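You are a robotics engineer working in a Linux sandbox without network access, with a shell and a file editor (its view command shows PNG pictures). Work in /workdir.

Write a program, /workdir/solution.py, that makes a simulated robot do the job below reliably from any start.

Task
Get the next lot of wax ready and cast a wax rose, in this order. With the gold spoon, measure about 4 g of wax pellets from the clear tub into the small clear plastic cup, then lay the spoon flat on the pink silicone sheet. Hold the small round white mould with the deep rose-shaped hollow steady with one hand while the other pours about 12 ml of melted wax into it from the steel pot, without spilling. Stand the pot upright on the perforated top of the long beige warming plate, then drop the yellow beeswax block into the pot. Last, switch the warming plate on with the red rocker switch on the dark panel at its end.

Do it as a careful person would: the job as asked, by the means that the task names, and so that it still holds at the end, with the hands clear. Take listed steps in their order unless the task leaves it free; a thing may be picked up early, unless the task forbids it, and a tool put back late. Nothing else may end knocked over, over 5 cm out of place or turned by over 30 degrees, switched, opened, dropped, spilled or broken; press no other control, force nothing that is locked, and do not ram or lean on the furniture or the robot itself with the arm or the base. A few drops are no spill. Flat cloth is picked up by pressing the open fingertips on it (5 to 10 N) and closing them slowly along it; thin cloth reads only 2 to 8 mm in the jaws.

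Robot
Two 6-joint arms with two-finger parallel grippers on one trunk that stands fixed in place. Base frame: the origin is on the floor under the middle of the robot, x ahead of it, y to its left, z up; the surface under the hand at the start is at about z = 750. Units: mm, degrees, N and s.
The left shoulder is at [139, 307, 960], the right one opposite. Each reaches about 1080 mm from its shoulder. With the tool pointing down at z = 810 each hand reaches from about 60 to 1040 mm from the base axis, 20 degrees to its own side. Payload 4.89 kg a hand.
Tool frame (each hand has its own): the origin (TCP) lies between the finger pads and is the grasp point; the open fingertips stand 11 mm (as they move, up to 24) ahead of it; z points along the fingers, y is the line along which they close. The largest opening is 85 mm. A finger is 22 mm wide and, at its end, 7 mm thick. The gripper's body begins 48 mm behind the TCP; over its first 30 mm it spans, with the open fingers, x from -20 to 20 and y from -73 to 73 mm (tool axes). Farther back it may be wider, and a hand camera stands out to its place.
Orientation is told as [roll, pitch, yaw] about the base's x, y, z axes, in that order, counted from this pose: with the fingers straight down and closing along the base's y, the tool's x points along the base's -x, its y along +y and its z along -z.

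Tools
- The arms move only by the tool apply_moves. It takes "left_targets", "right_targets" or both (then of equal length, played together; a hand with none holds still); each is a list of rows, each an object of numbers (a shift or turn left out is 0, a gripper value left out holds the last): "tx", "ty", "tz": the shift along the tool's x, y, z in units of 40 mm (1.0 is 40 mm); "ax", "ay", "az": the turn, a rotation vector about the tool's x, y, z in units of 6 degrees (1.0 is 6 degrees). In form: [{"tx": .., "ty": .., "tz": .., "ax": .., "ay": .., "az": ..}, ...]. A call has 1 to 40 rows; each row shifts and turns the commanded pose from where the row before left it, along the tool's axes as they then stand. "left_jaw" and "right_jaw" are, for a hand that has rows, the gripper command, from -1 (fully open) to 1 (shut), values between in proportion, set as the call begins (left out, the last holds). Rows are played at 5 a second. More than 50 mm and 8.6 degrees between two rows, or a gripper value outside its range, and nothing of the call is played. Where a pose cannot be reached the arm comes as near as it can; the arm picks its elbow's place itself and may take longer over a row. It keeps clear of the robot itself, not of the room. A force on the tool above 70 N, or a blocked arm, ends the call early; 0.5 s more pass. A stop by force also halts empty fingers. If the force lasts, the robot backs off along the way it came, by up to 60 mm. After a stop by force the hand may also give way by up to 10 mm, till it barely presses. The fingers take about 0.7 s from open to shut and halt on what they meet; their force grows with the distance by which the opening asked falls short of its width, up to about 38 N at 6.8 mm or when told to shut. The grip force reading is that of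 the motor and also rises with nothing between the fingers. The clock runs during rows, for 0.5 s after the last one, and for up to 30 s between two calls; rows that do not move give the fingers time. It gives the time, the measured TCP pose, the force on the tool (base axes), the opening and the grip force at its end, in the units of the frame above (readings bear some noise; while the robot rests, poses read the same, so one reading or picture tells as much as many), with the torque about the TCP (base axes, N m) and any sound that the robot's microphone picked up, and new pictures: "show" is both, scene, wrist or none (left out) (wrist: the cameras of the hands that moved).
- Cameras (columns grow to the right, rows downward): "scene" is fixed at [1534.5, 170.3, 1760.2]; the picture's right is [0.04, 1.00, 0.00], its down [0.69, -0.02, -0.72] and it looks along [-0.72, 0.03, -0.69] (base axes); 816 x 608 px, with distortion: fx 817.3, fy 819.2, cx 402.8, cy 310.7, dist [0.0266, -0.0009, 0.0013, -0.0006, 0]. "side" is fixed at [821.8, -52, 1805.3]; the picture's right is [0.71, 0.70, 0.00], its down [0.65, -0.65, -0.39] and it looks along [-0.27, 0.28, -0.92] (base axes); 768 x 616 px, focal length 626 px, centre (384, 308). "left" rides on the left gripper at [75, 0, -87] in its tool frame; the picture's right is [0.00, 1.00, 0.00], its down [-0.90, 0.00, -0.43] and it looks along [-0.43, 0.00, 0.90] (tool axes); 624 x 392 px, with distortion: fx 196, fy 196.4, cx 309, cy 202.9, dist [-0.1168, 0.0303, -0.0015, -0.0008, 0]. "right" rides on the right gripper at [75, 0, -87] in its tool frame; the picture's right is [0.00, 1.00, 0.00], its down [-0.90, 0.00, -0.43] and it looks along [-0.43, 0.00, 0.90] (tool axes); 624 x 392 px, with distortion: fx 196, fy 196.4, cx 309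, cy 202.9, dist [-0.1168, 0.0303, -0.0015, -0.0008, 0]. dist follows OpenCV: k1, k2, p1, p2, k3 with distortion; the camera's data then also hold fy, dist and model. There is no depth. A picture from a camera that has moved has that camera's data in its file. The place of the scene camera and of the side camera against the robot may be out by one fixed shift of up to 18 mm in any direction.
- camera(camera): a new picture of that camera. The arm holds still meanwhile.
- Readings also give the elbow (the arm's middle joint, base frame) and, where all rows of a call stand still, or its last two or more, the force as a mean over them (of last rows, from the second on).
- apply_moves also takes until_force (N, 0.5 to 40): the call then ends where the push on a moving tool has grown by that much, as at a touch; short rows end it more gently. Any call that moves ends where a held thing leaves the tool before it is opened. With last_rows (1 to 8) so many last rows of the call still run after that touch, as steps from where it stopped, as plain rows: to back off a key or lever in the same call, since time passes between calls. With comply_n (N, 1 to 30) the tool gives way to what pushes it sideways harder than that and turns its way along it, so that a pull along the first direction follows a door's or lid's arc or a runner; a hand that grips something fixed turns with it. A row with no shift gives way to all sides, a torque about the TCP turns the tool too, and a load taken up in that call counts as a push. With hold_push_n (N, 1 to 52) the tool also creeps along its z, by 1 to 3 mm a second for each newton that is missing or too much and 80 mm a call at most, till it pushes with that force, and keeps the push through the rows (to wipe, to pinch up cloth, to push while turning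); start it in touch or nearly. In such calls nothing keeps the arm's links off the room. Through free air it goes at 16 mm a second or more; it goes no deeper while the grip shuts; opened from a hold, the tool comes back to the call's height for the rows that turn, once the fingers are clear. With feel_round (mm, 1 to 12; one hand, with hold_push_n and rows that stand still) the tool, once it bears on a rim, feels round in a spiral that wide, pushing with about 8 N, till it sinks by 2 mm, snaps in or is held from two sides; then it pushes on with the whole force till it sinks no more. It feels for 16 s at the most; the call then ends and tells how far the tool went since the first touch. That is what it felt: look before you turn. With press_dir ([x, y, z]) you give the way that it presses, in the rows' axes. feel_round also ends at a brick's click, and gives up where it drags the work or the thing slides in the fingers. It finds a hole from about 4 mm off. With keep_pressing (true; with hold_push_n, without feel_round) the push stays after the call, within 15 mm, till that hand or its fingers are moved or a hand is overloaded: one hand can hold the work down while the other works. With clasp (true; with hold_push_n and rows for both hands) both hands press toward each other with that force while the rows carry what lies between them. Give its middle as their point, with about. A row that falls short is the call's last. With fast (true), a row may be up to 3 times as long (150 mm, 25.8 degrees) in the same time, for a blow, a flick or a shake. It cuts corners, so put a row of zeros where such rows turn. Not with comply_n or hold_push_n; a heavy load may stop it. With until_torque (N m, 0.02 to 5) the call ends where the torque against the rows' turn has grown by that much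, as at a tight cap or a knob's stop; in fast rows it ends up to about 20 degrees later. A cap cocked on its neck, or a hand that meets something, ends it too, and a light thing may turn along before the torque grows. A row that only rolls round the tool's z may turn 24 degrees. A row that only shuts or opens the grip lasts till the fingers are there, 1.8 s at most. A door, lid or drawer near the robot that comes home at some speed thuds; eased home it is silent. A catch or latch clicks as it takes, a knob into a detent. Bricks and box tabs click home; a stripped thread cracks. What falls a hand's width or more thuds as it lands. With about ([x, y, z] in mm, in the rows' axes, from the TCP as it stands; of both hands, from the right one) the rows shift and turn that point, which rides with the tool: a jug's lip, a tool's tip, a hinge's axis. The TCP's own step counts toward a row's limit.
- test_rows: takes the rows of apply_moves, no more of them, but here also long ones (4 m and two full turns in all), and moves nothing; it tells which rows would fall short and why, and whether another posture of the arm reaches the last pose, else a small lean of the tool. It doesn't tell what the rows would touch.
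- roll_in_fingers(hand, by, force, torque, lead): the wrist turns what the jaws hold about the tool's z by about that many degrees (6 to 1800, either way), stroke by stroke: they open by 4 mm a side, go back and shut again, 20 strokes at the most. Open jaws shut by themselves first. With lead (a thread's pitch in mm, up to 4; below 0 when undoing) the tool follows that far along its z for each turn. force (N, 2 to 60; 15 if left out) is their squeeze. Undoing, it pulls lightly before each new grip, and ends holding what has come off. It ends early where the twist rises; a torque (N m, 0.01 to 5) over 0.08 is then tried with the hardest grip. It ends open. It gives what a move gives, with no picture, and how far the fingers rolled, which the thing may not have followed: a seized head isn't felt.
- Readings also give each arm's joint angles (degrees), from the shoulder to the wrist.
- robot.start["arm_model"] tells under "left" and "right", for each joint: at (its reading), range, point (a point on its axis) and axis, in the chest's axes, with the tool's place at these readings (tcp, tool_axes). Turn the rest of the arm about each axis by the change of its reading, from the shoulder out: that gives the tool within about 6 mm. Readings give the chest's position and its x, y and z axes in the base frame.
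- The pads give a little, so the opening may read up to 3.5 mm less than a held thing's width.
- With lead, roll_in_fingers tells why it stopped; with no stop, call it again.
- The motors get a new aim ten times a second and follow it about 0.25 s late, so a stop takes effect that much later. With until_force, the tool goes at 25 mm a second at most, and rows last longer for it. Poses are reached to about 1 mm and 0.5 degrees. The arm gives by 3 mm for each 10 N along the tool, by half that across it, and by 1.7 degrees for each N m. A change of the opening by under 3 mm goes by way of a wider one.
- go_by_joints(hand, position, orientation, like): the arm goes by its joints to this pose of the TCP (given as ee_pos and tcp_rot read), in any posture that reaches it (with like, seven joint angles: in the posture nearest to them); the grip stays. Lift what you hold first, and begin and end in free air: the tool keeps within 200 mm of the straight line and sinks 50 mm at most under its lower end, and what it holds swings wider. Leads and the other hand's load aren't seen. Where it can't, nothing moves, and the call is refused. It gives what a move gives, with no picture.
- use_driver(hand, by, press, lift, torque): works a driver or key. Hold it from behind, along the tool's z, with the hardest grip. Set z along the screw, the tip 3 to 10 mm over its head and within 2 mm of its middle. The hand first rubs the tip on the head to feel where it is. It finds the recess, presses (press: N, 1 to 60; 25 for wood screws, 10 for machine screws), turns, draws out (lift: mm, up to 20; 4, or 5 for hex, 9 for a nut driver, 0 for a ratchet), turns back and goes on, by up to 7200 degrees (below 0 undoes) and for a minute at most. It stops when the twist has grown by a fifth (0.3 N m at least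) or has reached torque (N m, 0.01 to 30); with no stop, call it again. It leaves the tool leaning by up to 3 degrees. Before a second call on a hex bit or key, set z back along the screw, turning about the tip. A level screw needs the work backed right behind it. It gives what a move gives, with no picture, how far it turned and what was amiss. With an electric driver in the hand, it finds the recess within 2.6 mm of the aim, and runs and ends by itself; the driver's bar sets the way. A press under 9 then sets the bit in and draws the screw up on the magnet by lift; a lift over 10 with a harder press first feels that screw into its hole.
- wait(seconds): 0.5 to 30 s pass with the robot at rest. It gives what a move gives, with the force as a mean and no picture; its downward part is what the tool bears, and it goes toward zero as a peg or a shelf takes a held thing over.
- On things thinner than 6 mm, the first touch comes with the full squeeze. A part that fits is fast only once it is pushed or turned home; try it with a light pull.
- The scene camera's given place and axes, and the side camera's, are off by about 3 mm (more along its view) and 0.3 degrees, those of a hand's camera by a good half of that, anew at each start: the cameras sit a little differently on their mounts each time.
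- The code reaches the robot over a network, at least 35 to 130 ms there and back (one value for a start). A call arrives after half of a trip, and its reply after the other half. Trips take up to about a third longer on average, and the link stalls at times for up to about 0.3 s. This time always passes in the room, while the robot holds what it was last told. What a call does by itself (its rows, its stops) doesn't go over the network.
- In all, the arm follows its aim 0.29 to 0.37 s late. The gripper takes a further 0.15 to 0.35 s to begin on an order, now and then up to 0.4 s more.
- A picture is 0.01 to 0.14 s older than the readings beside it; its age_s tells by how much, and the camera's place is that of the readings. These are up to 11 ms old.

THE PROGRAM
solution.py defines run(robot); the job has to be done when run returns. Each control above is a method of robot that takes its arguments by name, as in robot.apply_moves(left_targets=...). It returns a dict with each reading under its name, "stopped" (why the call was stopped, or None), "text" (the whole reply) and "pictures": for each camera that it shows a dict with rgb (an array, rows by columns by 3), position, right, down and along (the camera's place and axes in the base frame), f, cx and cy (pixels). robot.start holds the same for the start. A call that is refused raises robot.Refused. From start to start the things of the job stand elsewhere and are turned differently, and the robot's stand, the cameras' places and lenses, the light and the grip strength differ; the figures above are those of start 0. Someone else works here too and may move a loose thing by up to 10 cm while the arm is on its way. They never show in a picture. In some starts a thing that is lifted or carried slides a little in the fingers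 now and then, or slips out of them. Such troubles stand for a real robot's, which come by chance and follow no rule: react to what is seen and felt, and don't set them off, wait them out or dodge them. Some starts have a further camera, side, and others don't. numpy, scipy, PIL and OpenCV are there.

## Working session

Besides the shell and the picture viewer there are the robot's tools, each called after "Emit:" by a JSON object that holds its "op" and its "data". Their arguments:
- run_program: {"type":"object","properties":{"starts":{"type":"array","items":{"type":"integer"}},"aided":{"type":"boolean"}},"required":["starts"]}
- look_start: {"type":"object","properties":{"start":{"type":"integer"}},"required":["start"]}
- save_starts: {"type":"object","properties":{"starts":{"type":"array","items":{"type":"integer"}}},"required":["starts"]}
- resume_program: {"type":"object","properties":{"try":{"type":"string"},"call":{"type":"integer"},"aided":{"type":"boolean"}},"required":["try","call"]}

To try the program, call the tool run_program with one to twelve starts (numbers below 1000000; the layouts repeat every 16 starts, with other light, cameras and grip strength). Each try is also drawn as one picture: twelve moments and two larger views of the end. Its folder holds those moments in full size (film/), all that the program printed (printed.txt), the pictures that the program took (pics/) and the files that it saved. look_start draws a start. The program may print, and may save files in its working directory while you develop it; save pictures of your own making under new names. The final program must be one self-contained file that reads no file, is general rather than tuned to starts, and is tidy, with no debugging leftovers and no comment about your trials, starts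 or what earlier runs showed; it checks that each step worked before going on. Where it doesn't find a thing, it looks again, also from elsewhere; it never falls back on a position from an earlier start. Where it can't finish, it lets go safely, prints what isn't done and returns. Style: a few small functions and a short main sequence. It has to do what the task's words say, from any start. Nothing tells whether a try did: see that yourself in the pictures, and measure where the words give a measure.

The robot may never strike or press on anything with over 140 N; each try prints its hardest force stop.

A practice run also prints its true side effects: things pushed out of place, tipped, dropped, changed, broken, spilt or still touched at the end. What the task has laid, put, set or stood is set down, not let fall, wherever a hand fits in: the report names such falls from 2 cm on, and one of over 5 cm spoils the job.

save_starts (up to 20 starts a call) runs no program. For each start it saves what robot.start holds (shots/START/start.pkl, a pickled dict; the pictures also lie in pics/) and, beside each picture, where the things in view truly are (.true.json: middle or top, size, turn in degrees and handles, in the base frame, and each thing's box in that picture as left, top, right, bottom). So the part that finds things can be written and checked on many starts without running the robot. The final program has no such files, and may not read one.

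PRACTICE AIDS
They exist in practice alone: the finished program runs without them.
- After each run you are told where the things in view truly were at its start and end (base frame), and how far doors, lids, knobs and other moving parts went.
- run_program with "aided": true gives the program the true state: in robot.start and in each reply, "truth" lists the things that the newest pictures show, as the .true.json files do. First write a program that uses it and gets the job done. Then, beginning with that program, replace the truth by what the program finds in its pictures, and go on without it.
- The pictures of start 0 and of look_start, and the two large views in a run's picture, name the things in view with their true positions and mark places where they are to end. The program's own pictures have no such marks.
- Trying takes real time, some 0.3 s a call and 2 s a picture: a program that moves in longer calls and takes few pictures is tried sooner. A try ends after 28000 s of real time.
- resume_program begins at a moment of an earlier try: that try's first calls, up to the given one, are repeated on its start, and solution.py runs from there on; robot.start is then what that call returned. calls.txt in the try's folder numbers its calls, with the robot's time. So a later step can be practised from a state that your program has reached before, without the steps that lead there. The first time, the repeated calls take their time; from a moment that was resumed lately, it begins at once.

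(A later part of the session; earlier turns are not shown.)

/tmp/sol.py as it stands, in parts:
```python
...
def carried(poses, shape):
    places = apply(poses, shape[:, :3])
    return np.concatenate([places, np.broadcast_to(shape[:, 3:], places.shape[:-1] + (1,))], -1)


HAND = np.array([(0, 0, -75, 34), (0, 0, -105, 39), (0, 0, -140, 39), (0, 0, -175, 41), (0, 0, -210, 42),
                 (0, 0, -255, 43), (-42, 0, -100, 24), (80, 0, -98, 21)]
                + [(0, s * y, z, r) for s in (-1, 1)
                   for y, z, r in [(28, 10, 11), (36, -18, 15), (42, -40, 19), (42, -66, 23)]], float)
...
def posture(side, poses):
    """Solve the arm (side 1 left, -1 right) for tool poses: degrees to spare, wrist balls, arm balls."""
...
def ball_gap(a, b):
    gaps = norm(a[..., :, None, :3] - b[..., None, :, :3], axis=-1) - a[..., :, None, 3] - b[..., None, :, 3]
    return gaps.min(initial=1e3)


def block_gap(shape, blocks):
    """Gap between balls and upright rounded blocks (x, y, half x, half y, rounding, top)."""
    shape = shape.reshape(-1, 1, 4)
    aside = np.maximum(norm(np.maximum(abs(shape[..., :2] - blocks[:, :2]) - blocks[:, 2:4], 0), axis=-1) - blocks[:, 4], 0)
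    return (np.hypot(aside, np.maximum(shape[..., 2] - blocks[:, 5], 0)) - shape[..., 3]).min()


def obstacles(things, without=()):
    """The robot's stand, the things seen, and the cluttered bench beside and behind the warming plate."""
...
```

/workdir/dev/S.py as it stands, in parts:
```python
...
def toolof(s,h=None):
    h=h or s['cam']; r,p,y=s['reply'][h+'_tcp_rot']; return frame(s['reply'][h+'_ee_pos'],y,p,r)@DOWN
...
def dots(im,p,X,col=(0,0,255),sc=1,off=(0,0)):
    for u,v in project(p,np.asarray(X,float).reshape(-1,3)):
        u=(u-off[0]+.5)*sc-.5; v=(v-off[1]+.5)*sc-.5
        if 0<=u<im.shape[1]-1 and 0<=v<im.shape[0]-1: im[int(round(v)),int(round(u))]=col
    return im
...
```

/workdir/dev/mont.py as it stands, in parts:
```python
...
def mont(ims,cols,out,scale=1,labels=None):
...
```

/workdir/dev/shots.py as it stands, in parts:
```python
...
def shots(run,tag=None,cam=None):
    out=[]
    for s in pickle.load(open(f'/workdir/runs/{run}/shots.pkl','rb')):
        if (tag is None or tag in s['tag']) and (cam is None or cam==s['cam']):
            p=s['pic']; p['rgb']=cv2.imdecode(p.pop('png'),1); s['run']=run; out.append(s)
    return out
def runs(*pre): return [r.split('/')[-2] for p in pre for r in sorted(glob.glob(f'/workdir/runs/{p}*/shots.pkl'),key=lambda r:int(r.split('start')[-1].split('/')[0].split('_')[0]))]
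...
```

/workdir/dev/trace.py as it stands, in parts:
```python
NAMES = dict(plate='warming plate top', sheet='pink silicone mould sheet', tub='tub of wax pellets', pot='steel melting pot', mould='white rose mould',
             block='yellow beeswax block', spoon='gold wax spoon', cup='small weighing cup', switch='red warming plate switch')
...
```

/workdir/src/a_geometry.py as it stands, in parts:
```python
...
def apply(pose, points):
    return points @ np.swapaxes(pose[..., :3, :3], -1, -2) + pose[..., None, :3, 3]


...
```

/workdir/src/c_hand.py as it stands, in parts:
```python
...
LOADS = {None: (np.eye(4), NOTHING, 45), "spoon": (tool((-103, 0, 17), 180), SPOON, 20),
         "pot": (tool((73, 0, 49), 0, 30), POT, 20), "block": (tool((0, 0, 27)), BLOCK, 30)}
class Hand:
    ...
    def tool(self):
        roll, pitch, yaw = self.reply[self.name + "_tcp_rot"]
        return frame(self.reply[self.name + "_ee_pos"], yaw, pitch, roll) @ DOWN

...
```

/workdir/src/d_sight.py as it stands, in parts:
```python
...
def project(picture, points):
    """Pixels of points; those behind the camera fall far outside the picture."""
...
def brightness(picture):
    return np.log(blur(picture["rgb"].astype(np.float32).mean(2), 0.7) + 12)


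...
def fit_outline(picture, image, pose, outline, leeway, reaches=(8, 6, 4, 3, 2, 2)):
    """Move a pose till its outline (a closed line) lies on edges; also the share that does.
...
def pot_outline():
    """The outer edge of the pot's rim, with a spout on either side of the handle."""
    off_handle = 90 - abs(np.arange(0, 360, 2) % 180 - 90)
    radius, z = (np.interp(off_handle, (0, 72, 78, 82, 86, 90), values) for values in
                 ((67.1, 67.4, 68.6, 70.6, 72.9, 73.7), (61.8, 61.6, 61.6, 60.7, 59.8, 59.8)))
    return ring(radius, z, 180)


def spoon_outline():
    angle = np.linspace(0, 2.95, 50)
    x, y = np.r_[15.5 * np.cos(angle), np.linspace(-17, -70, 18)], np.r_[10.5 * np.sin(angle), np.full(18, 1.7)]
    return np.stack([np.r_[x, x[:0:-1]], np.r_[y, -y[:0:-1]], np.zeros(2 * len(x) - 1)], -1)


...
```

View /tmp/a.png

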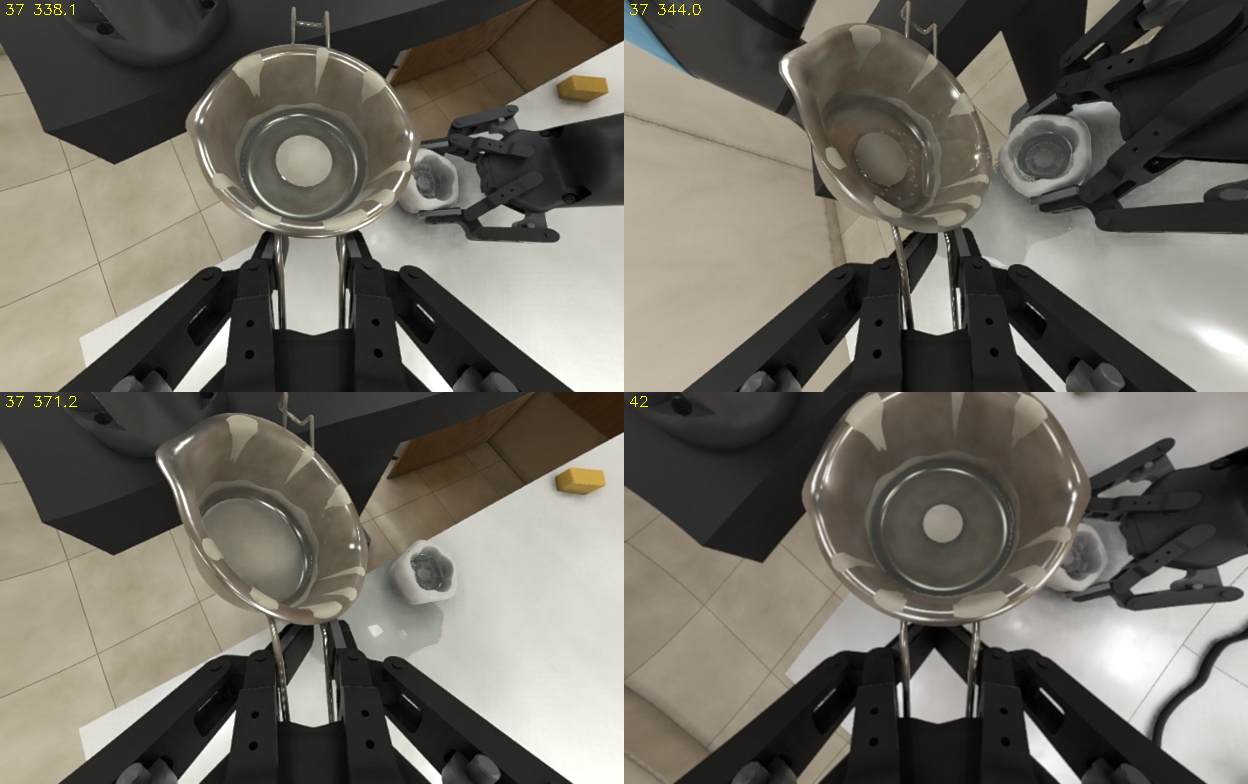

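```bash
cd /workdir && for r in 003_start0 004_start0 005_start4 006_start4 007_start4 009_start4; do echo "== $r"; sed -n '/^def run/,$p' runs/$r/solution.py | grep -iE "pot|grip|GR" | cut -c1-210 | head -12; done; cut -c1-150 runs/009_start20/printed.txt | head -20
```

```text
== 003_start0
== 004_start0
== 005_start4
    s=T['steel melting pot']; yaw=s['yaw']
    def potframe(s):
    P=potframe(s)
    r=b.go(h,PR(up(P@G,80)),jaw=jaw(55),show='wrist'); print(info(r,h)); T.update(things(r)); P=potframe(T['steel melting pot'])
    r=b.go(h,hold=7,jaw=1,show='wrist'); print(info(r,h),things(r).get('steel melting pot'))
    r=b.go(h,PR(up(P@G,70)),step=10,show='wrist'); print(info(r,h),things(r).get('steel melting pot'),time.time()-t0)
    r=b.go(h,W(0,60,50),W(30,40,20),W(45,0,0),step=12,turn=3,show='both'); print(info(r,h),things(r).get('steel melting pot'))
        r=b.go(h,W(th),turn=1,hold=5,show='wrist'); b.cam(g); print(th,info(r,h),things(r).get('steel melting pot'),r['text'].split('\n')[-1][:100])
== 006_start4
    def potframe(s):
        P=potframe(T['steel melting pot'])
        r=b.go(h,PR(up(P@G,80)),jaw=jaw(55),show='wrist'); print(info(r,h)); T.update(things(r)); P=potframe(T['steel melting pot'])
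        r=b.go(h,hold=7,jaw=1); print(info(r,h),things(r).get('steel melting pot'))
            r=b.go(h,PR(up(P@G,z)),step=5); print(z,info(r,h),things(r).get('steel melting pot'))
        if r[h+'_gripper_width']>25: break
    r=b.go(h,W(0,60,50),W(30,40,20),W(45,0,0),step=12,turn=3,show='both'); print(info(r,h),things(r).get('steel melting pot'))
        r=b.go(h,W(th),turn=1,hold=5,show='wrist'); b.cam(g); print(th,info(r,h),things(r).get('steel melting pot'),r['text'].split('\n')[-1][:100])
== 007_start4
    def potframe(s):
    pot=lambda r:(lambda s:s and (s['centre'],s['yaw'],s['tilt'],s['foot_top_z']))(things(r).get('steel melting pot'))
        P=potframe(T['steel melting pot'])
        r=b.go(h,PR(P@G@B),jaw=jaw(52),show='wrist'); T.update(things(r)); P=potframe(T['steel melting pot']); print('before',pot(r))
        r=b.go(h,PR(P@G@B),PR(P@G),step=20,hold=1); print(info(r,h),pot(r))
        r=b.go(h,hold=6,jaw=1,show='wrist'); print(info(r,h),pot(r))
        r=b.go(h,PR(up(P@G,35)),step=7,hold=2,show='wrist'); print('lifted',info(r,h),pot(r))
        r=b.go(h,PR(P@G@B),step=25,show='wrist'); T.update(things(r)); print('down',pot(r))
== 009_start4
/workdir/runs/009_start20
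before ([561.0, -44.0, 788.0], -97.0, 0)
(8.2, [557.2, -74.7, 800.3], [0.2, 29.8, -96.8], 'F', [-0.2, 0.2, 0.4], 'M', [-0.02, 0.01, 0.01], 'w', 36.9, 31.7, [10.5, 30.0, 0.0, 118.6, 158.5, 61.
lifted (10.9, [557.0, -74.2, 871.1], [-0.1, 29.8, -96.9], 'F', [0.1, 0.5, -1.6], 'M', [-0.15, 0.03, -0.01], 'w', 36.9, 31.2, [10.6, 21.4, 0.0, 116.5, 
(17.4, [519.4, -490.6, 911.4], [0.2, 29.6, -44.8], 'F', [0.0, 0.0, -2.1], 'M', [-0.13, -0.1, 0.02], 'w', 36.0, 31.8, [-29.7, 16.7, 0.0, 103.4, 91.5, 8
(27.5, [429.6, -306.7, 773.8], [-0.1, 62.0, 75.0], 'F', [-0.6, -0.1, -1.1], 'M', [0.01, 0.03, -0.02], 'w', 65.9, 18.6, [39.3, 61.8, 0.0, 86.8, 186.5, 
(33.6, [430.4, -408.9, 855.5], [-43.7, 22.3, -64.9], 'F', [0.4, -0.2, -2.4], 'M', [-0.08, -0.1, 0.01], 'w', 35.6, 31.5, [-11.8, 23.7, 0.0, 107.5, 84.2
46 (39.0, [433.4, -406.2, 857.6], [-50.1, 20.4, -67.2]) ([403.0, -392.0, 847.0], -38.0, 47)
47 (42.2, [433.8, -405.2, 858.1], [-50.7, 20.0, -67.4]) ([403.0, -391.0, 848.0], -38.0, 48)
48 (45.5, [434.9, -404.7, 858.4], [-51.9, 19.6, -67.8]) ([404.0, -390.0, 848.0], -37.0, 49)
49 (48.7, [434.8, -404.9, 859.3], [-52.8, 19.2, -68.5]) ([404.0, -390.0, 849.0], -38.0, 50)
50 (52.1, [435.8, -404.5, 858.6], [-53.7, 18.6, -68.8]) ([404.0, -390.0, 849.0], -38.0, 51)
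51 (55.5, [436.1, -402.7, 859.3], [-54.6, 18.3, -68.6]) ([405.0, -389.0, 850.0], -37.0, 52)
52 (58.8, [436.9, -402.7, 859.5], [-55.6, 18.1, -68.9]) ([406.0, -389.0, 850.0], -37.0, 53)
53 (62.2, [437.7, -402.2, 859.9], [-56.7, 17.4, -69.7]) ([406.0, -388.0, 851.0], -37.0, 54)
54 (65.3, [437.2, -401.4, 860.6], [-57.7, 17.1, -70.0]) ([406.0, -387.0, 852.0], -37.0, 55)
55 (68.5, [439.5, -401.5, 861.0], [-58.6, 16.9, -70.3]) ([408.0, -388.0, 852.0], -37.0, 56)
56 (71.9, [440.2, -401.0, 860.8], [-59.6, 16.4, -70.2]) ([408.0, -387.0, 852.0], -37.0, 57)
57 (75.0, [441.0, -399.2, 860.6], [-60.5, 15.6, -70.5]) ([409.0, -386.0, 852.0], -37.0, 58)
58 (78.2, [441.9, -399.0, 860.9], [-61.5, 15.3, -70.7]) ([410.0, -386.0, 853.0], -37.0, 59)
```

```bash
cd /workdir && cat > /tmp/t6.py <<'EOF'
import sys; sys.path.insert(0,'/workdir')
from dev.D import *
ims=[];L=[]
for r in('013_start33','013_start40','013_start41','013_start35','013_start39','013_start38'):
    s=[s for s in shots(r,cam='left') if 'wax_cast' in s['tag']][0]; R=toolof(s,'right')
    P=R@inv([x for x in shots(r,cam='right') if x['held']=='pot'][1]['grip']); u,v=project(s['pic'],(P@[75,0,55,1])[:3]).astype(int); print(u,v)
    u=np.clip(u,70,550); v=np.clip(v,50,340)
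    ims.append(bgr(s)[v-50:v+50,u-70:u+70]); L.append(r)
mont(ims,3,'/tmp/a.png',3,L)
EOF
python /tmp/t6.py
```

```text
213 39
256 29
209 34
206 36
263 30
314 30
```

View /tmp/a.png

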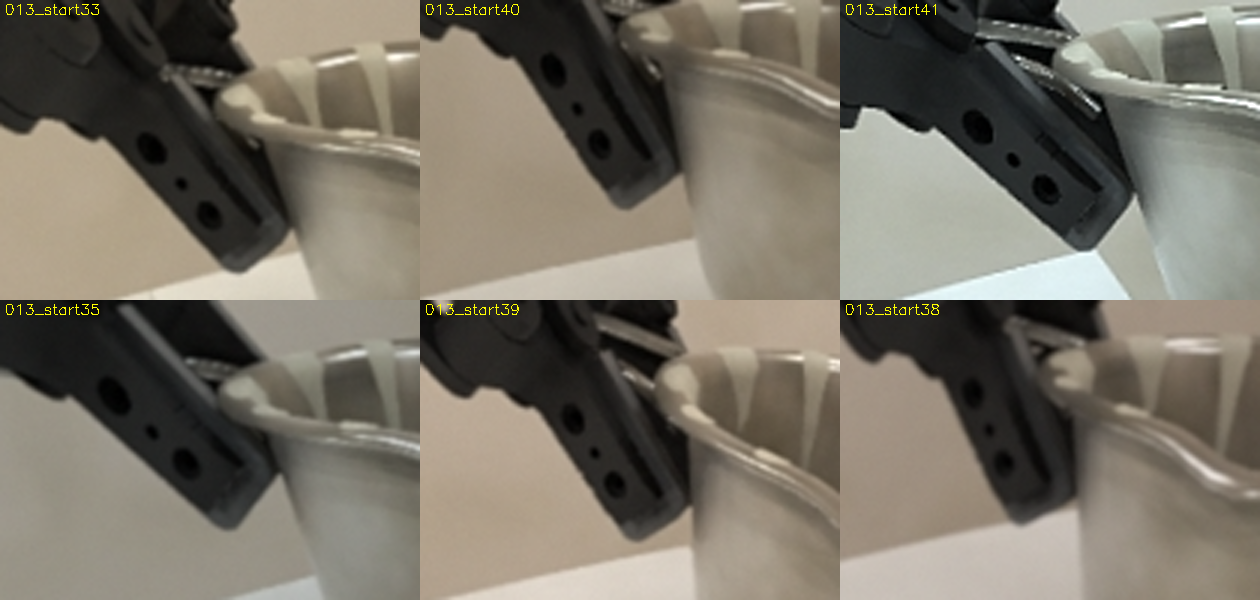

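```bash
cd /workdir && grep -nE "G=|GS|for .* in" runs/006_start4/solution.py runs/007_start4/solution.py runs/005_start4/solution.py | grep -vE "things|range|rows" | cut -c1-220 | tail -12; grep -E "^(lifted|grip|\(?[0-9]+,? ?[0-9]+,? ?[0-9]+\)?$)" runs/007_start4/printed.txt | sed -E 's/\[[-0-9., ]{35,}\]//' | cut -c1-250; grep -vE "^\(|lifted|before|down" runs/007_start4/printed.txt | cut -c1-100 | head; sed -E 's/\[[-0-9., ]{35,}\]//' runs/006_start4/printed.txt | grep -E "^[0-9]+ " | cut -c1-330 | sed -E "s/'name.*'yaw'//" | head -8
```

```text
runs/007_start4/solution.py:74:    for k,(rr,zz,lean) in enumerate([(77,49,30),(73,49,30),(70,49,30)]):
runs/007_start4/solution.py:76:        R=rpy(0,lean,0); G=H(np.array([rr,0,zz]),R); B=H([0,0,-70],np.eye(3))
runs/007_start4/solution.py:80:        G=inv(P)@H(*b.pose(h))
runs/005_start4/solution.py:9:        s.r=robot; s.last=robot.start; s.shots=[]; s.cmd={h:s.pose(h) for h in('left','right')}
runs/005_start4/solution.py:14:        for q,Q in way:
runs/005_start4/solution.py:24:        return [{k:float(v) for k,v in r.items()} for r in out]
runs/005_start4/solution.py:37:            for c,p in s.last['pictures'].items(): s.shots.append((c,p,{k:v for k,v in s.last.items() if k!='pictures' and k not in('left','right','scene','side')}))
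runs/005_start4/solution.py:43:        r=s.r.camera(camera=c); s.shots.append((c,r['pictures'][c],{k:v for k,v in r.items() if k!='pictures' and k not in('left','right','scene','side')})); return r
runs/005_start4/solution.py:58:    return {x['name']:x for x in t}
runs/005_start4/solution.py:75:    R=rpy(0,30,0); G=H(np.array([94,0,63])-4*R[:,2],R)
runs/005_start4/solution.py:80:    G=inv(P)@H(*b.pose(h)); print(G)
runs/005_start4/solution.py:95:    for th in [50,54,57,60,62,64,66,68]:
lifted (10.5, [556.4, -81.7, 835.1], [0.1, 29.6, -96.8], 'F', [0.1, -0.2, -2.1], 'M', [-0.15, 0.03, -0.02], 'w', 35.2, 35.4, ) ([561.0, -48.0, 817.0], -97.0, 11, [752.0, 883.0])
lifted (23.2, [558.9, -78.8, 832.8], [-0.2, 29.9, -97.3], 'F', [0.3, 0.4, -2.9], 'M', [-0.17, 0.02, -0.01], 'w', 35.3, 34.9, ) ([563.0, -46.0, 819.0], -97.0, 8, [761.0, 877.0])
lifted (36.0, [557.9, -77.2, 833.8], [-0.1, 29.8, -96.8], 'F', [-0.9, 0.1, -3.1], 'M', [-0.16, 0.04, -0.01], 'w', 36.6, 35.9, ) ([562.0, -46.0, 822.0], -97.0, 3, [776.0, 869.0])
off right [-0.8 -0.9  2. ] 0.3
off right [0.5 1.5 1.8] 0.2
99.54548358917236 1797963262.8775332
10 (9.8, [553.9, -101.5, 827.5], [0.0, 29.7, -96.9], 'F', [0.4, -0.2, -2.0], 'M', [-0.13, 0.02, 0.05], 'w', 33.5, 35.3, ) {: -97.0, 'tilt': 4, 'foot_top_z': [745.0, 844.0], 'handles': [[549.0, -143.0, 833.0]]}
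20 (11.1, [554.2, -100.4, 837.2], [0.0, 29.7, -96.9], 'F', [0.2, 1.0, -2.4], 'M', [-0.11, 0.01, 0.03], 'w', 33.5, 35.3, ) {: -97.0, 'tilt': 9, 'foot_top_z': [739.0, 863.0], 'handles': [[549.0, -141.0, 848.0]]}
30 (12.4, [555.3, -100.9, 848.8], [0.3, 30.2, -96.7], 'F', [0.8, -0.4, -1.1], 'M', [-0.1, 0.06, 0.0], 'w', 33.5, 35.7, ) {: -97.0, 'tilt': 15, 'foot_top_z': [732.0, 886.0], 'handles': [[551.0, -139.0, 865.0]]}
45 (13.8, [555.0, -101.1, 863.2], [0.4, 30.0, -96.8], 'F', [0.7, 0.9, -1.6], 'M', [-0.12, 0.0, -0.03], 'w', 33.5, 35.9, ) {: -97.0, 'tilt': 23, 'foot_top_z': [723.0, 915.0], 'handles': [[551.0, -135.0, 887.0]]}
70 (15.5, [553.5, -101.0, 887.7], [0.3, 29.9, -96.8], 'F', [0.0, 0.8, -1.9], 'M', [-0.16, 0.01, 0.02], 'w', 33.5, 35.3, ) {: -97.0, 'tilt': 24, 'foot_top_z': [746.0, 940.0], 'handles': [[549.0, -135.0, 912.0]]}
50 (62.5, [463.1, -412.0, 869.8], [-54.1, 18.9, -69.0], 'F', [-0.3, 0.9, -0.3], 'M', [0.09, -0.13, -0.05], 'w', 33.1, 35.5, ) {: -27.0, 'tilt': 54, 'foot_top_z': [723.0, 960.0], 'handles': [[500.0, -423.0, 885.0]]} chest axes: [[1.0
54 (65.0, [466.1, -409.9, 870.2], [-57.8, 17.0, -70.1], 'F', [0.5, -0.1, -1.9], 'M', [-0.02, -0.16, 0.01], 'w', 33.1, 35.9, ) {: -26.0, 'tilt': 57, 'foot_top_z': [727.0, 961.0], 'handles': [[504.0, -420.0, 885.0]]} chest axes: [[1.0
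57 (67.4, [468.5, -407.5, 870.1], [-60.5, 15.8, -70.6], 'F', [0.9, -0.4, -2.2], 'M', [-0.04, -0.2, 0.01], 'w', 33.1, 35.4, ) {: -25.0, 'tilt': 60, 'foot_top_z': [730.0, 961.0], 'handles': [[507.0, -417.0, 883.0]]} chest axes: [[1.0,
```

```bash
cd /workdir && cat > /tmp/t7.py <<'EOF'
import sys; sys.path.insert(0,'/workdir')
from dev.D import *
for r in runs('013'):
    out=[]; prev=None; N=LOADS['spoon'][0]; g=N
    for s in shots(r,cam='left'):
        if s['held']!='spoon': continue
        t=s['truth'].get(NAMES['spoon']); 
        if not t: continue
        T=toolof(s); c=(N@inv(T)@[*t['centre'],1])[:3]; B=T@inv(N); nom=np.degrees(np.arcsin(B[2,0]))
        tag=s['tag'].split('works/')[1]; k='S' if tag.endswith('scoop/spoonful/look') else 'T' if tag.endswith('cup/spoonful/look') else 'u' if 'scoop/appr' in tag else 'c' if 'cup/appr' in tag else '.'
        if prev is None or abs(c[2]-prev)>1.4: out.append('%s[%.0f t%.0f]'%(k,c[2],s['t'])); prev=c[2]
        else: out.append(k)
    print(r[9:],s['reply']['left_grip_force'],''.join(out))
EOF
python /tmp/t7.py
```

```text
12 0.0 .[-4 t57]uSScTTuSScTT[-6 t130]uSSc[-8 t153]TTuSSSSSS[-10 t211]cTT....
32 18.2 .[-4 t55]uSScTTuSScccTTuSScTTu[-6 t188]SS[-3 t198]cTTuSScTT[-2 t257]uSScTT....
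33 0.2 .[-5 t59]uSS.uSScTTuSScTTuSScTT....
34 0.1 .[-4 t64]uSScTTuSScTTuSScTTuSSSSSSSSScTT....
35 0.1 .[-4 t57]u[-7 t64]SScTTuSScTTuSScTTuSScTT....
37 17.6 .[-4 t54]uSScTTuSSc[-6 t108]TTuSScTTuSScTTuSSSScTT....
38 0.0 .[-4 t56]uSScTT[-6 t96]uSScTTuSScTTuSS[-7 t194]cTTuSSccc[-9 t251]TTuSScTT....
39 0.1 .[-5 t58]uSSc[-7 t84]TTuSScTTuSSc[-9 t163]TTuSSSSS[-11 t214]SScTT.....
40 0.1 .[-4 t58]uSScTTuSScTTuSScTTuSScTT....
41 0.1 .[-4 t52]uSScTTuSScTT[-6 t124]uSScTTuSScTT....
42 13.9 .[-4 t72]uSScTT[-6 t108]uSScTTuSScTT[-8 t172]uSScTT....
43 20.7 .[-5 t58]uSScTTuSScTTuS[-6 t135]ScTTuSScTT....
```

```bash
cd /workdir && cat > /tmp/t8.py <<'EOF'
import sys; sys.path.insert(0,'/workdir')
from dev.D import *
N=LOADS['spoon'][0]; ims=[];L=[]
for r in ['013_start32','013_start39','013_start38','013_start12']:
    out=[]; S=[s for s in shots(r,cam='left') if s['held']=='spoon' and NAMES['spoon'] in s['truth']]
    for s in S[1::5]:
        t=s['truth'][NAMES['spoon']]; T=toolof(s); B=T@inv(N); nom=np.degrees(np.arcsin(B[2,0]))
        out.append('up%.0f tilt%s c%.0f est%.0f'%(nom,t['tilt'],(N@inv(T)@[*t['centre'],1])[2],(N@inv(s['grip']))[2,3]))
    print(r[9:],' | '.join(out))
    for s in (S[1],S[len(S)//2],S[-1]):
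        im=cv2.resize(bgr(s,(270,0,350,200)),None,fx=2,fy=2,interpolation=cv2.INTER_CUBIC); ims.append(dots(im,s['pic'],apply(toolof(s)@inv(s['grip']),spoon_outline()),sc=2,off=(270,0))); L.append(r[9:])
mont(ims,6,'/tmp/a.png',1,L)
EOF
python /tmp/t8.py
```

```text
32 up3 tilt6 c-4 est-6 | up3 tilt6 c-5 est-6 | up0 tilt2 c-5 est-4 | up4 tilt6 c-5 est-6 | up3 tilt2 c-6 est-6 | up7 tilt3 c-4 est-14 | up9 tilt1 c-2 est-15 | up14 tilt5 c-2 est-25 | up19 tilt3 c-1 est-34
39 up1 tilt3 c-5 est-2 | up2 tilt0 c-6 est-2 | up4 tilt1 c-8 est-7 | up7 tilt0 c-9 est-13 | up9 tilt2 c-9 est-16 | up9 tilt6 c-10 est-16 | up-0 tilt21 c-11 est-36
38 up2 tilt4 c-5 est-3 | up1 tilt1 c-6 est-3 | up4 tilt1 c-6 est-7 | up7 tilt2 c-7 est-12 | up10 tilt2 c-7 est-18 | up10 tilt1 c-8 est-19 | up12 tilt4 c-9 est-21 | up14 tilt1 c-9 est-25 | up16 tilt2 c-9 est-28
12 up2 tilt4 c-5 est-2 | up1 tilt4 c-5 est-2 | up0 tilt2 c-6 est0 | up5 tilt2 c-8 est-9 | up10 tilt2 c-8 est-18 | up12 tilt2 c-10 est-23 | up14 tilt3 c-10 est-25
```

View /tmp/a.png

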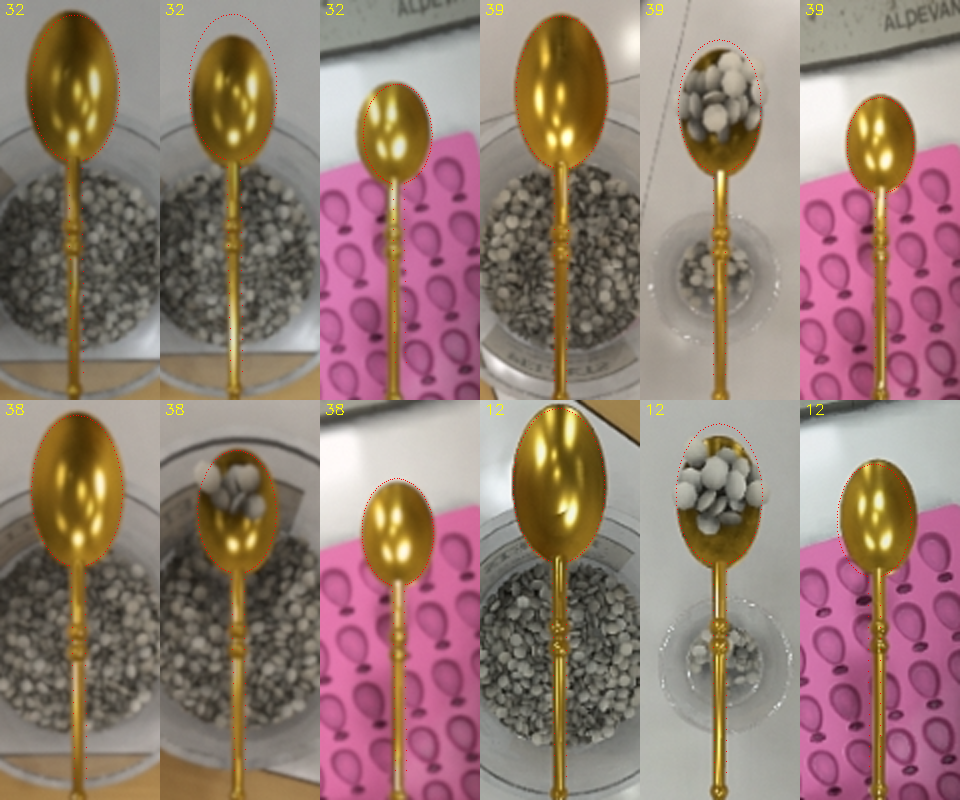

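```bash
cd /workdir && cat > /tmp/t9.py <<'EOF'
import sys; sys.path.insert(0,'/workdir')
from dev.D import *
ims=[];L=[]
for r in('013_start33','013_start41'):
    s=[s for s in shots(r,cam='left') if 'hold_mould/locate' in s['tag']][0]; s=[s for s in shots(r,cam='left') if 'wax_cast' in s['tag']][0]; R=toolof(s,'right'); p=s['pic']
    P=R@inv([x for x in shots(r,cam='right') if x['held']=='pot'][2]['grip']); P,sh=fit_outline(p,brightness(p),P,pot_outline(),[3,3,3,1,1,1]); print(sh,(inv(P)@[*p['position'],1])[:3])
    u,v=project(p,(P@[0,0,35,1])[:3]).astype(int); x0=u-100; y0=max(v-55,0)
    im=cv2.resize(bgr(s)[y0:y0+110,x0:x0+200],None,fx=5,fy=5,interpolation=cv2.INTER_CUBIC)
    c=(inv(P)@[*p['position'],1])[:3]; a0=np.arctan2(c[1],c[0])
    for z in range(0,61,10):
        for rr in (40,45,50,55,60,65):
            d=np.arccos(rr/norm(c[:2]))
            for sg in(-1,1):
                for uv in project(p,apply(P,np.array([[rr*np.cos(a0+sg*d),rr*np.sin(a0+sg*d),z]]))): cv2.circle(im,(int((uv[0]-x0+.5)*5),int((uv[1]-y0+.5)*5)),2,(0,0,255) if rr%10==0 else (255,0,0),-1)
    ims.append(dots(im,p,apply(P,pot_outline()),(0,255,0),5,(x0,y0)))
mont(ims,1,'/tmp/a.png',1)
EOF
python /tmp/t9.py; sed -E 's#attempt/works/##' runs/013_start34/log.txt | grep -E "drop_block|FAILED" | head -5 | cut -c1-330
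```

```text
0.5222222222222223 [ -0.1 173.3  87.8]
0.5 [  1.1 161.8  84.9]
178 466.5 drop_block/pick_up/park/travel r 24 [480.8, -419.4, 1081.7] [0.0, 0.3, -0.2] F [-0.3, -0.4, 0.3] w 52.0 0.0 
179 469.9 drop_block/pick_up/approach/travel l 12 [316.4, 321.6, 865.8] [0.4, -0.2, 12.5] F [1.2, 0.7, 0.1] w 50.4 0.1 
180 470.8 drop_block/pick_up/approach/locate/search/look l 1 [316.4, 321.9, 865.6] [0.4, -0.3, 12.5] F [-0.4, -0.3, 0.0] w 50.4 0.0 
181 472.6 drop_block/pick_up l 5 [308.8, 318.7, 798.8] [0.0, -0.1, 10.0] F [-0.4, 0.3, -0.7] w 50.4 0.1 
182 473.9 drop_block/pick_up l 3 [309.2, 319.6, 787.3] [0.0, -0.1, 10.0] F [0.3, 0.5, -0.2] w 50.4 0.1 
```

View /tmp/a.png

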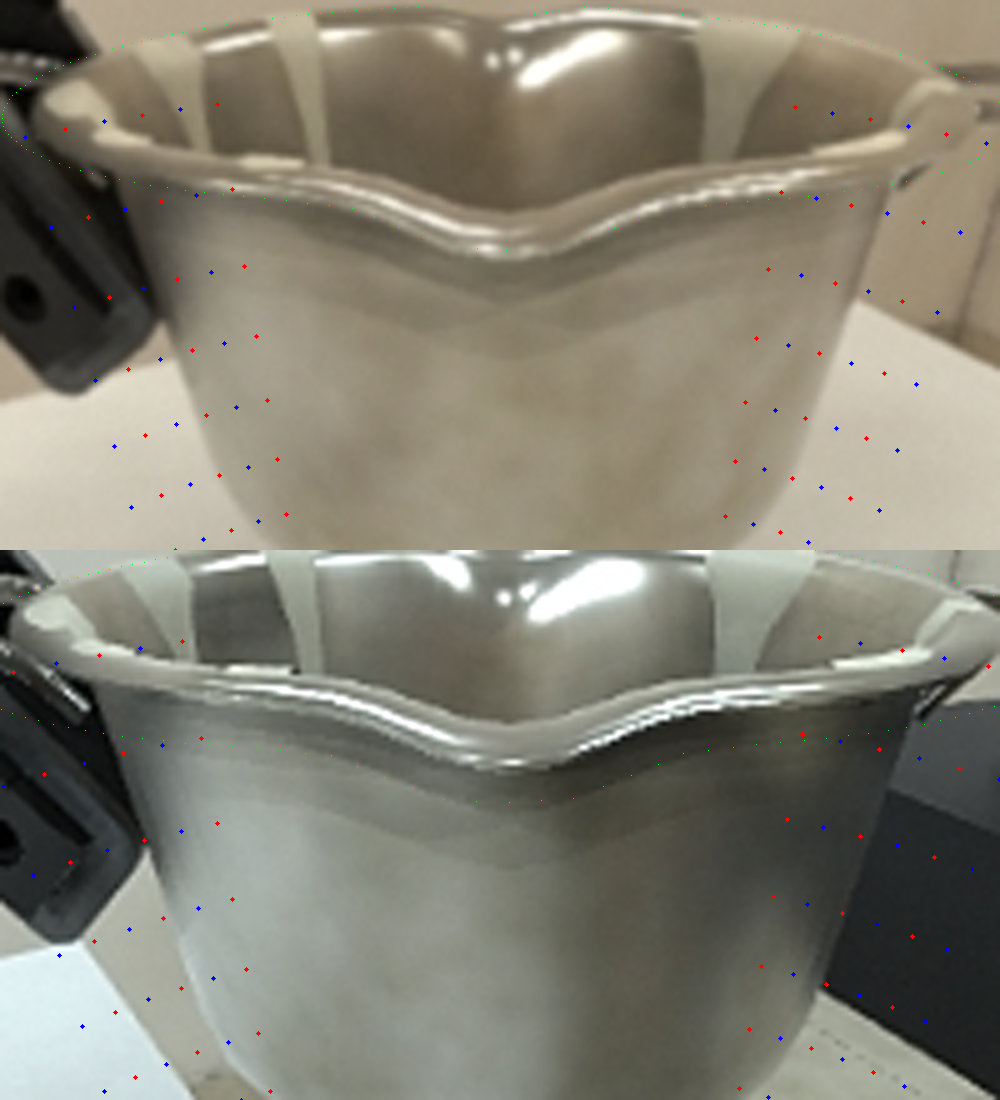

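```bash
cd /workdir && sed -n '178,186p' runs/013_start34/calls.txt | cut -c1-260; grep -E "drop_block/pick_up" runs/010_start2/log.txt | cut -c1-130; grep -hE "leant|bump|short|touch" runs/01*/log.txt | sed -E 's#attempt/works/##' | cut -c1-250 | head -8; cat > /tmp/t10.py <<'EOF'
import sys; sys.path.insert(0,'/workdir')
from dev.D import *
s=[s for s in shots('013_start34',cam='left') if 'drop_block' in s['tag']][0]; print(s['reply']['left_joint angles'],s['reply']['left_elbow'])
for z in (866,799,787,777):
  for h in (10,190):
    P=tool((309,319,z),h)[None]; spare,wrist,arm=posture(1,P); hand=carried(P,HAND); links=np.concatenate([wrist,arm[:,:-4]],1); B=obstacles(s['things'],('block',))
    print(z,h,'%.0f block %.0f/%.0f fore %.0f upper %.0f'%(spare,block_gap(hand,B),block_gap(links,B),ball_gap(hand,arm[:,:8]),ball_gap(hand,arm[:,8:])),'wrist-upper %.0f'%ball_gap(wrist,arm[:,11:]))
s=[s for s in shots('013_start37',cam='right') if s['held']=='pot'][1]; print(s['reply']['right_joint angles'],s['reply']['right_elbow'])
P=toolof(s)[None]; spare,wrist,arm=posture(-1,P); print(spare,arm[0].round(),wrist[0].round())
EOF
python /tmp/t10.py
```

```text
178 466.5 s apply_moves
179 469.9 s apply_moves
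180 470.8 s apply_moves
181 472.6 s apply_moves
182 473.9 s apply_moves
183 476.0 s apply_moves
184 478.5 s apply_moves
185 480.4 s apply_moves
186 481.3 s apply_moves
168 448.2 drop_block/pick_up/approach/travel l 11 [309.5, 316.9, 867.9] [0.0, 0.1, 10.1] F [0.1, 0.0, -0.7] w 50.4 0.1 
169 449.1 drop_block/pick_up/approach/locate/look l 1 [309.4, 317.0, 867.5] [0.0, 0.0, 10.0] F [-0.3, -0.4, 0.2] w 50.4 0.0 
170 450.9 drop_block/pick_up l 5 [308.6, 317.5, 802.8] [0.0, 0.0, 10.0] F [-0.3, -0.3, -0.3] w 50.4 0.1 
171 452.5 drop_block/pick_up l 3 [308.1, 317.3, 783.4] [0.0, 0.0, 10.0] F [-0.3, -0.1, -0.4] w 50.4 0.1 
172 455.1 drop_block/pick_up l 6 [308.1, 317.3, 783.4] [0.0, 0.0, 10.0] F [-0.6, 0.5, -0.1] w 30.0 21.7 
173 456.8 drop_block/pick_up l 5 [308.1, 316.5, 828.4] [0.0, 0.1, 10.0] F [-0.5, 0.9, 0.1] w 30.0 21.5 
113 287.7 cast_rose/hold_mould l 6 [629.8, -294.4, 778.9] [-0.3, 62.2, 94.7] F [-0.3, -0.9, 0.6] w 84.8 0.2 ['the left forearm leant on something, up to 27 N']
114 290.4 cast_rose/hold_mould l 7 [629.6, -294.6, 779.3] [-0.4, 62.3, 94.7] F [2.2, -0.8, 7.8] w 65.2 13.4 ['the left forearm leant on something, up to 23 N']
146 398.5 cast_rose/fill_mould/travel r 6 [305.5, -450.8, 843.1] [-0.1, 36.5, -61.3] F [4.5, -0.1, -4.3] w 36.3 27.1 ['the right upper arm leant on something, up to 4 N']
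159 444.2 stand_pot/travel r 40 [633.2, 40.3, 945.8] [0.3, 37.5, -92.1] F [0.3, -0.2, -1.4] w 36.9 26.6 ['the right upper arm leant on something, up to 8 N']
    raise Failed(f"the {hand.held} touched nothing")
<run_path>.Failed: the pot touched nothing
147 399.7 cast_rose/fill_mould/travel r 12 [259.7, -457.4, 848.8] [-0.8, 39.3, -60.9] F [1.1, 0.9, -1.8] w 24.9 16.2 ['the right upper arm leant on something, up to 8 N']
160 446.1 stand_pot/travel r 40 [644.1, -16.2, 946.8] [-0.5, 39.4, -92.2] F [0.4, -0.8, -1.5] w 24.9 16.5 ['the right upper arm leant on something, up to 8 N']
[-7.8, -23.2, 0.0, 151.6, 128.6, 90.4, 4.7] [-105.6, 388.5, 1351.7]
866 10 12 block 111/137 fore 58 upper 59 wrist-upper 63
866 190 -3 block 111/137 fore 58 upper 90 wrist-upper 63
799 10 5 block 83/141 fore 61 upper 58 wrist-upper 20
799 190 -3 block 70/141 fore 61 upper 93 wrist-upper 20
787 10 5 block 78/141 fore 62 upper 63 wrist-upper 14
787 190 -3 block 60/141 fore 62 upper 97 wrist-upper 14
777 10 4 block 72/141 fore 63 upper 68 wrist-upper 10
777 190 -3 block 52/141 fore 63 upper 102 wrist-upper 10
[-25.8, 5.3, 0.0, 131.3, 103.9, 87.3, 3.7] [98.0, -432.2, 1381.5]
32.66207268634392 [[ 352. -561. 1081.   58.]
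 [ 315. -544. 1124.   58.]
 [ 279. -526. 1168.   58.]
 [ 242. -508. 1211.   58.]
 [ 205. -490. 1254.   58.]
 [ 169. -473. 1297.   58.]
 [ 132. -455. 1340.   58.]
 [  95. -437. 1383.   58.]
 [  95. -437. 1383.   65.]
 [ 128. -369. 1383.   65.]
 [ 160. -302. 1383.   65.]
 [ 155. -313. 1383.   64.]
 [ 149. -310. 1308.   64.]
 [ 143. -307. 1232.   64.]
 [ 136. -304. 1156.   64.]
 [ 130. -301. 1081.   64.]
 [ 124. -298. 1005.   64.]
 [ 118. -295.  930.   64.]
 [ 111. -292.  854.   64.]
 [  60. -420.  960.   70.]
 [  60. -420.  840.   70.]] [[ 472. -470. 1044.   46.]
 [ 428. -449. 1075.   46.]
 [ 385. -428. 1106.   46.]
 [ 396. -434. 1098.   50.]
 [ 370. -487. 1098.   50.]
 [ 344. -541. 1098.   50.]]
```

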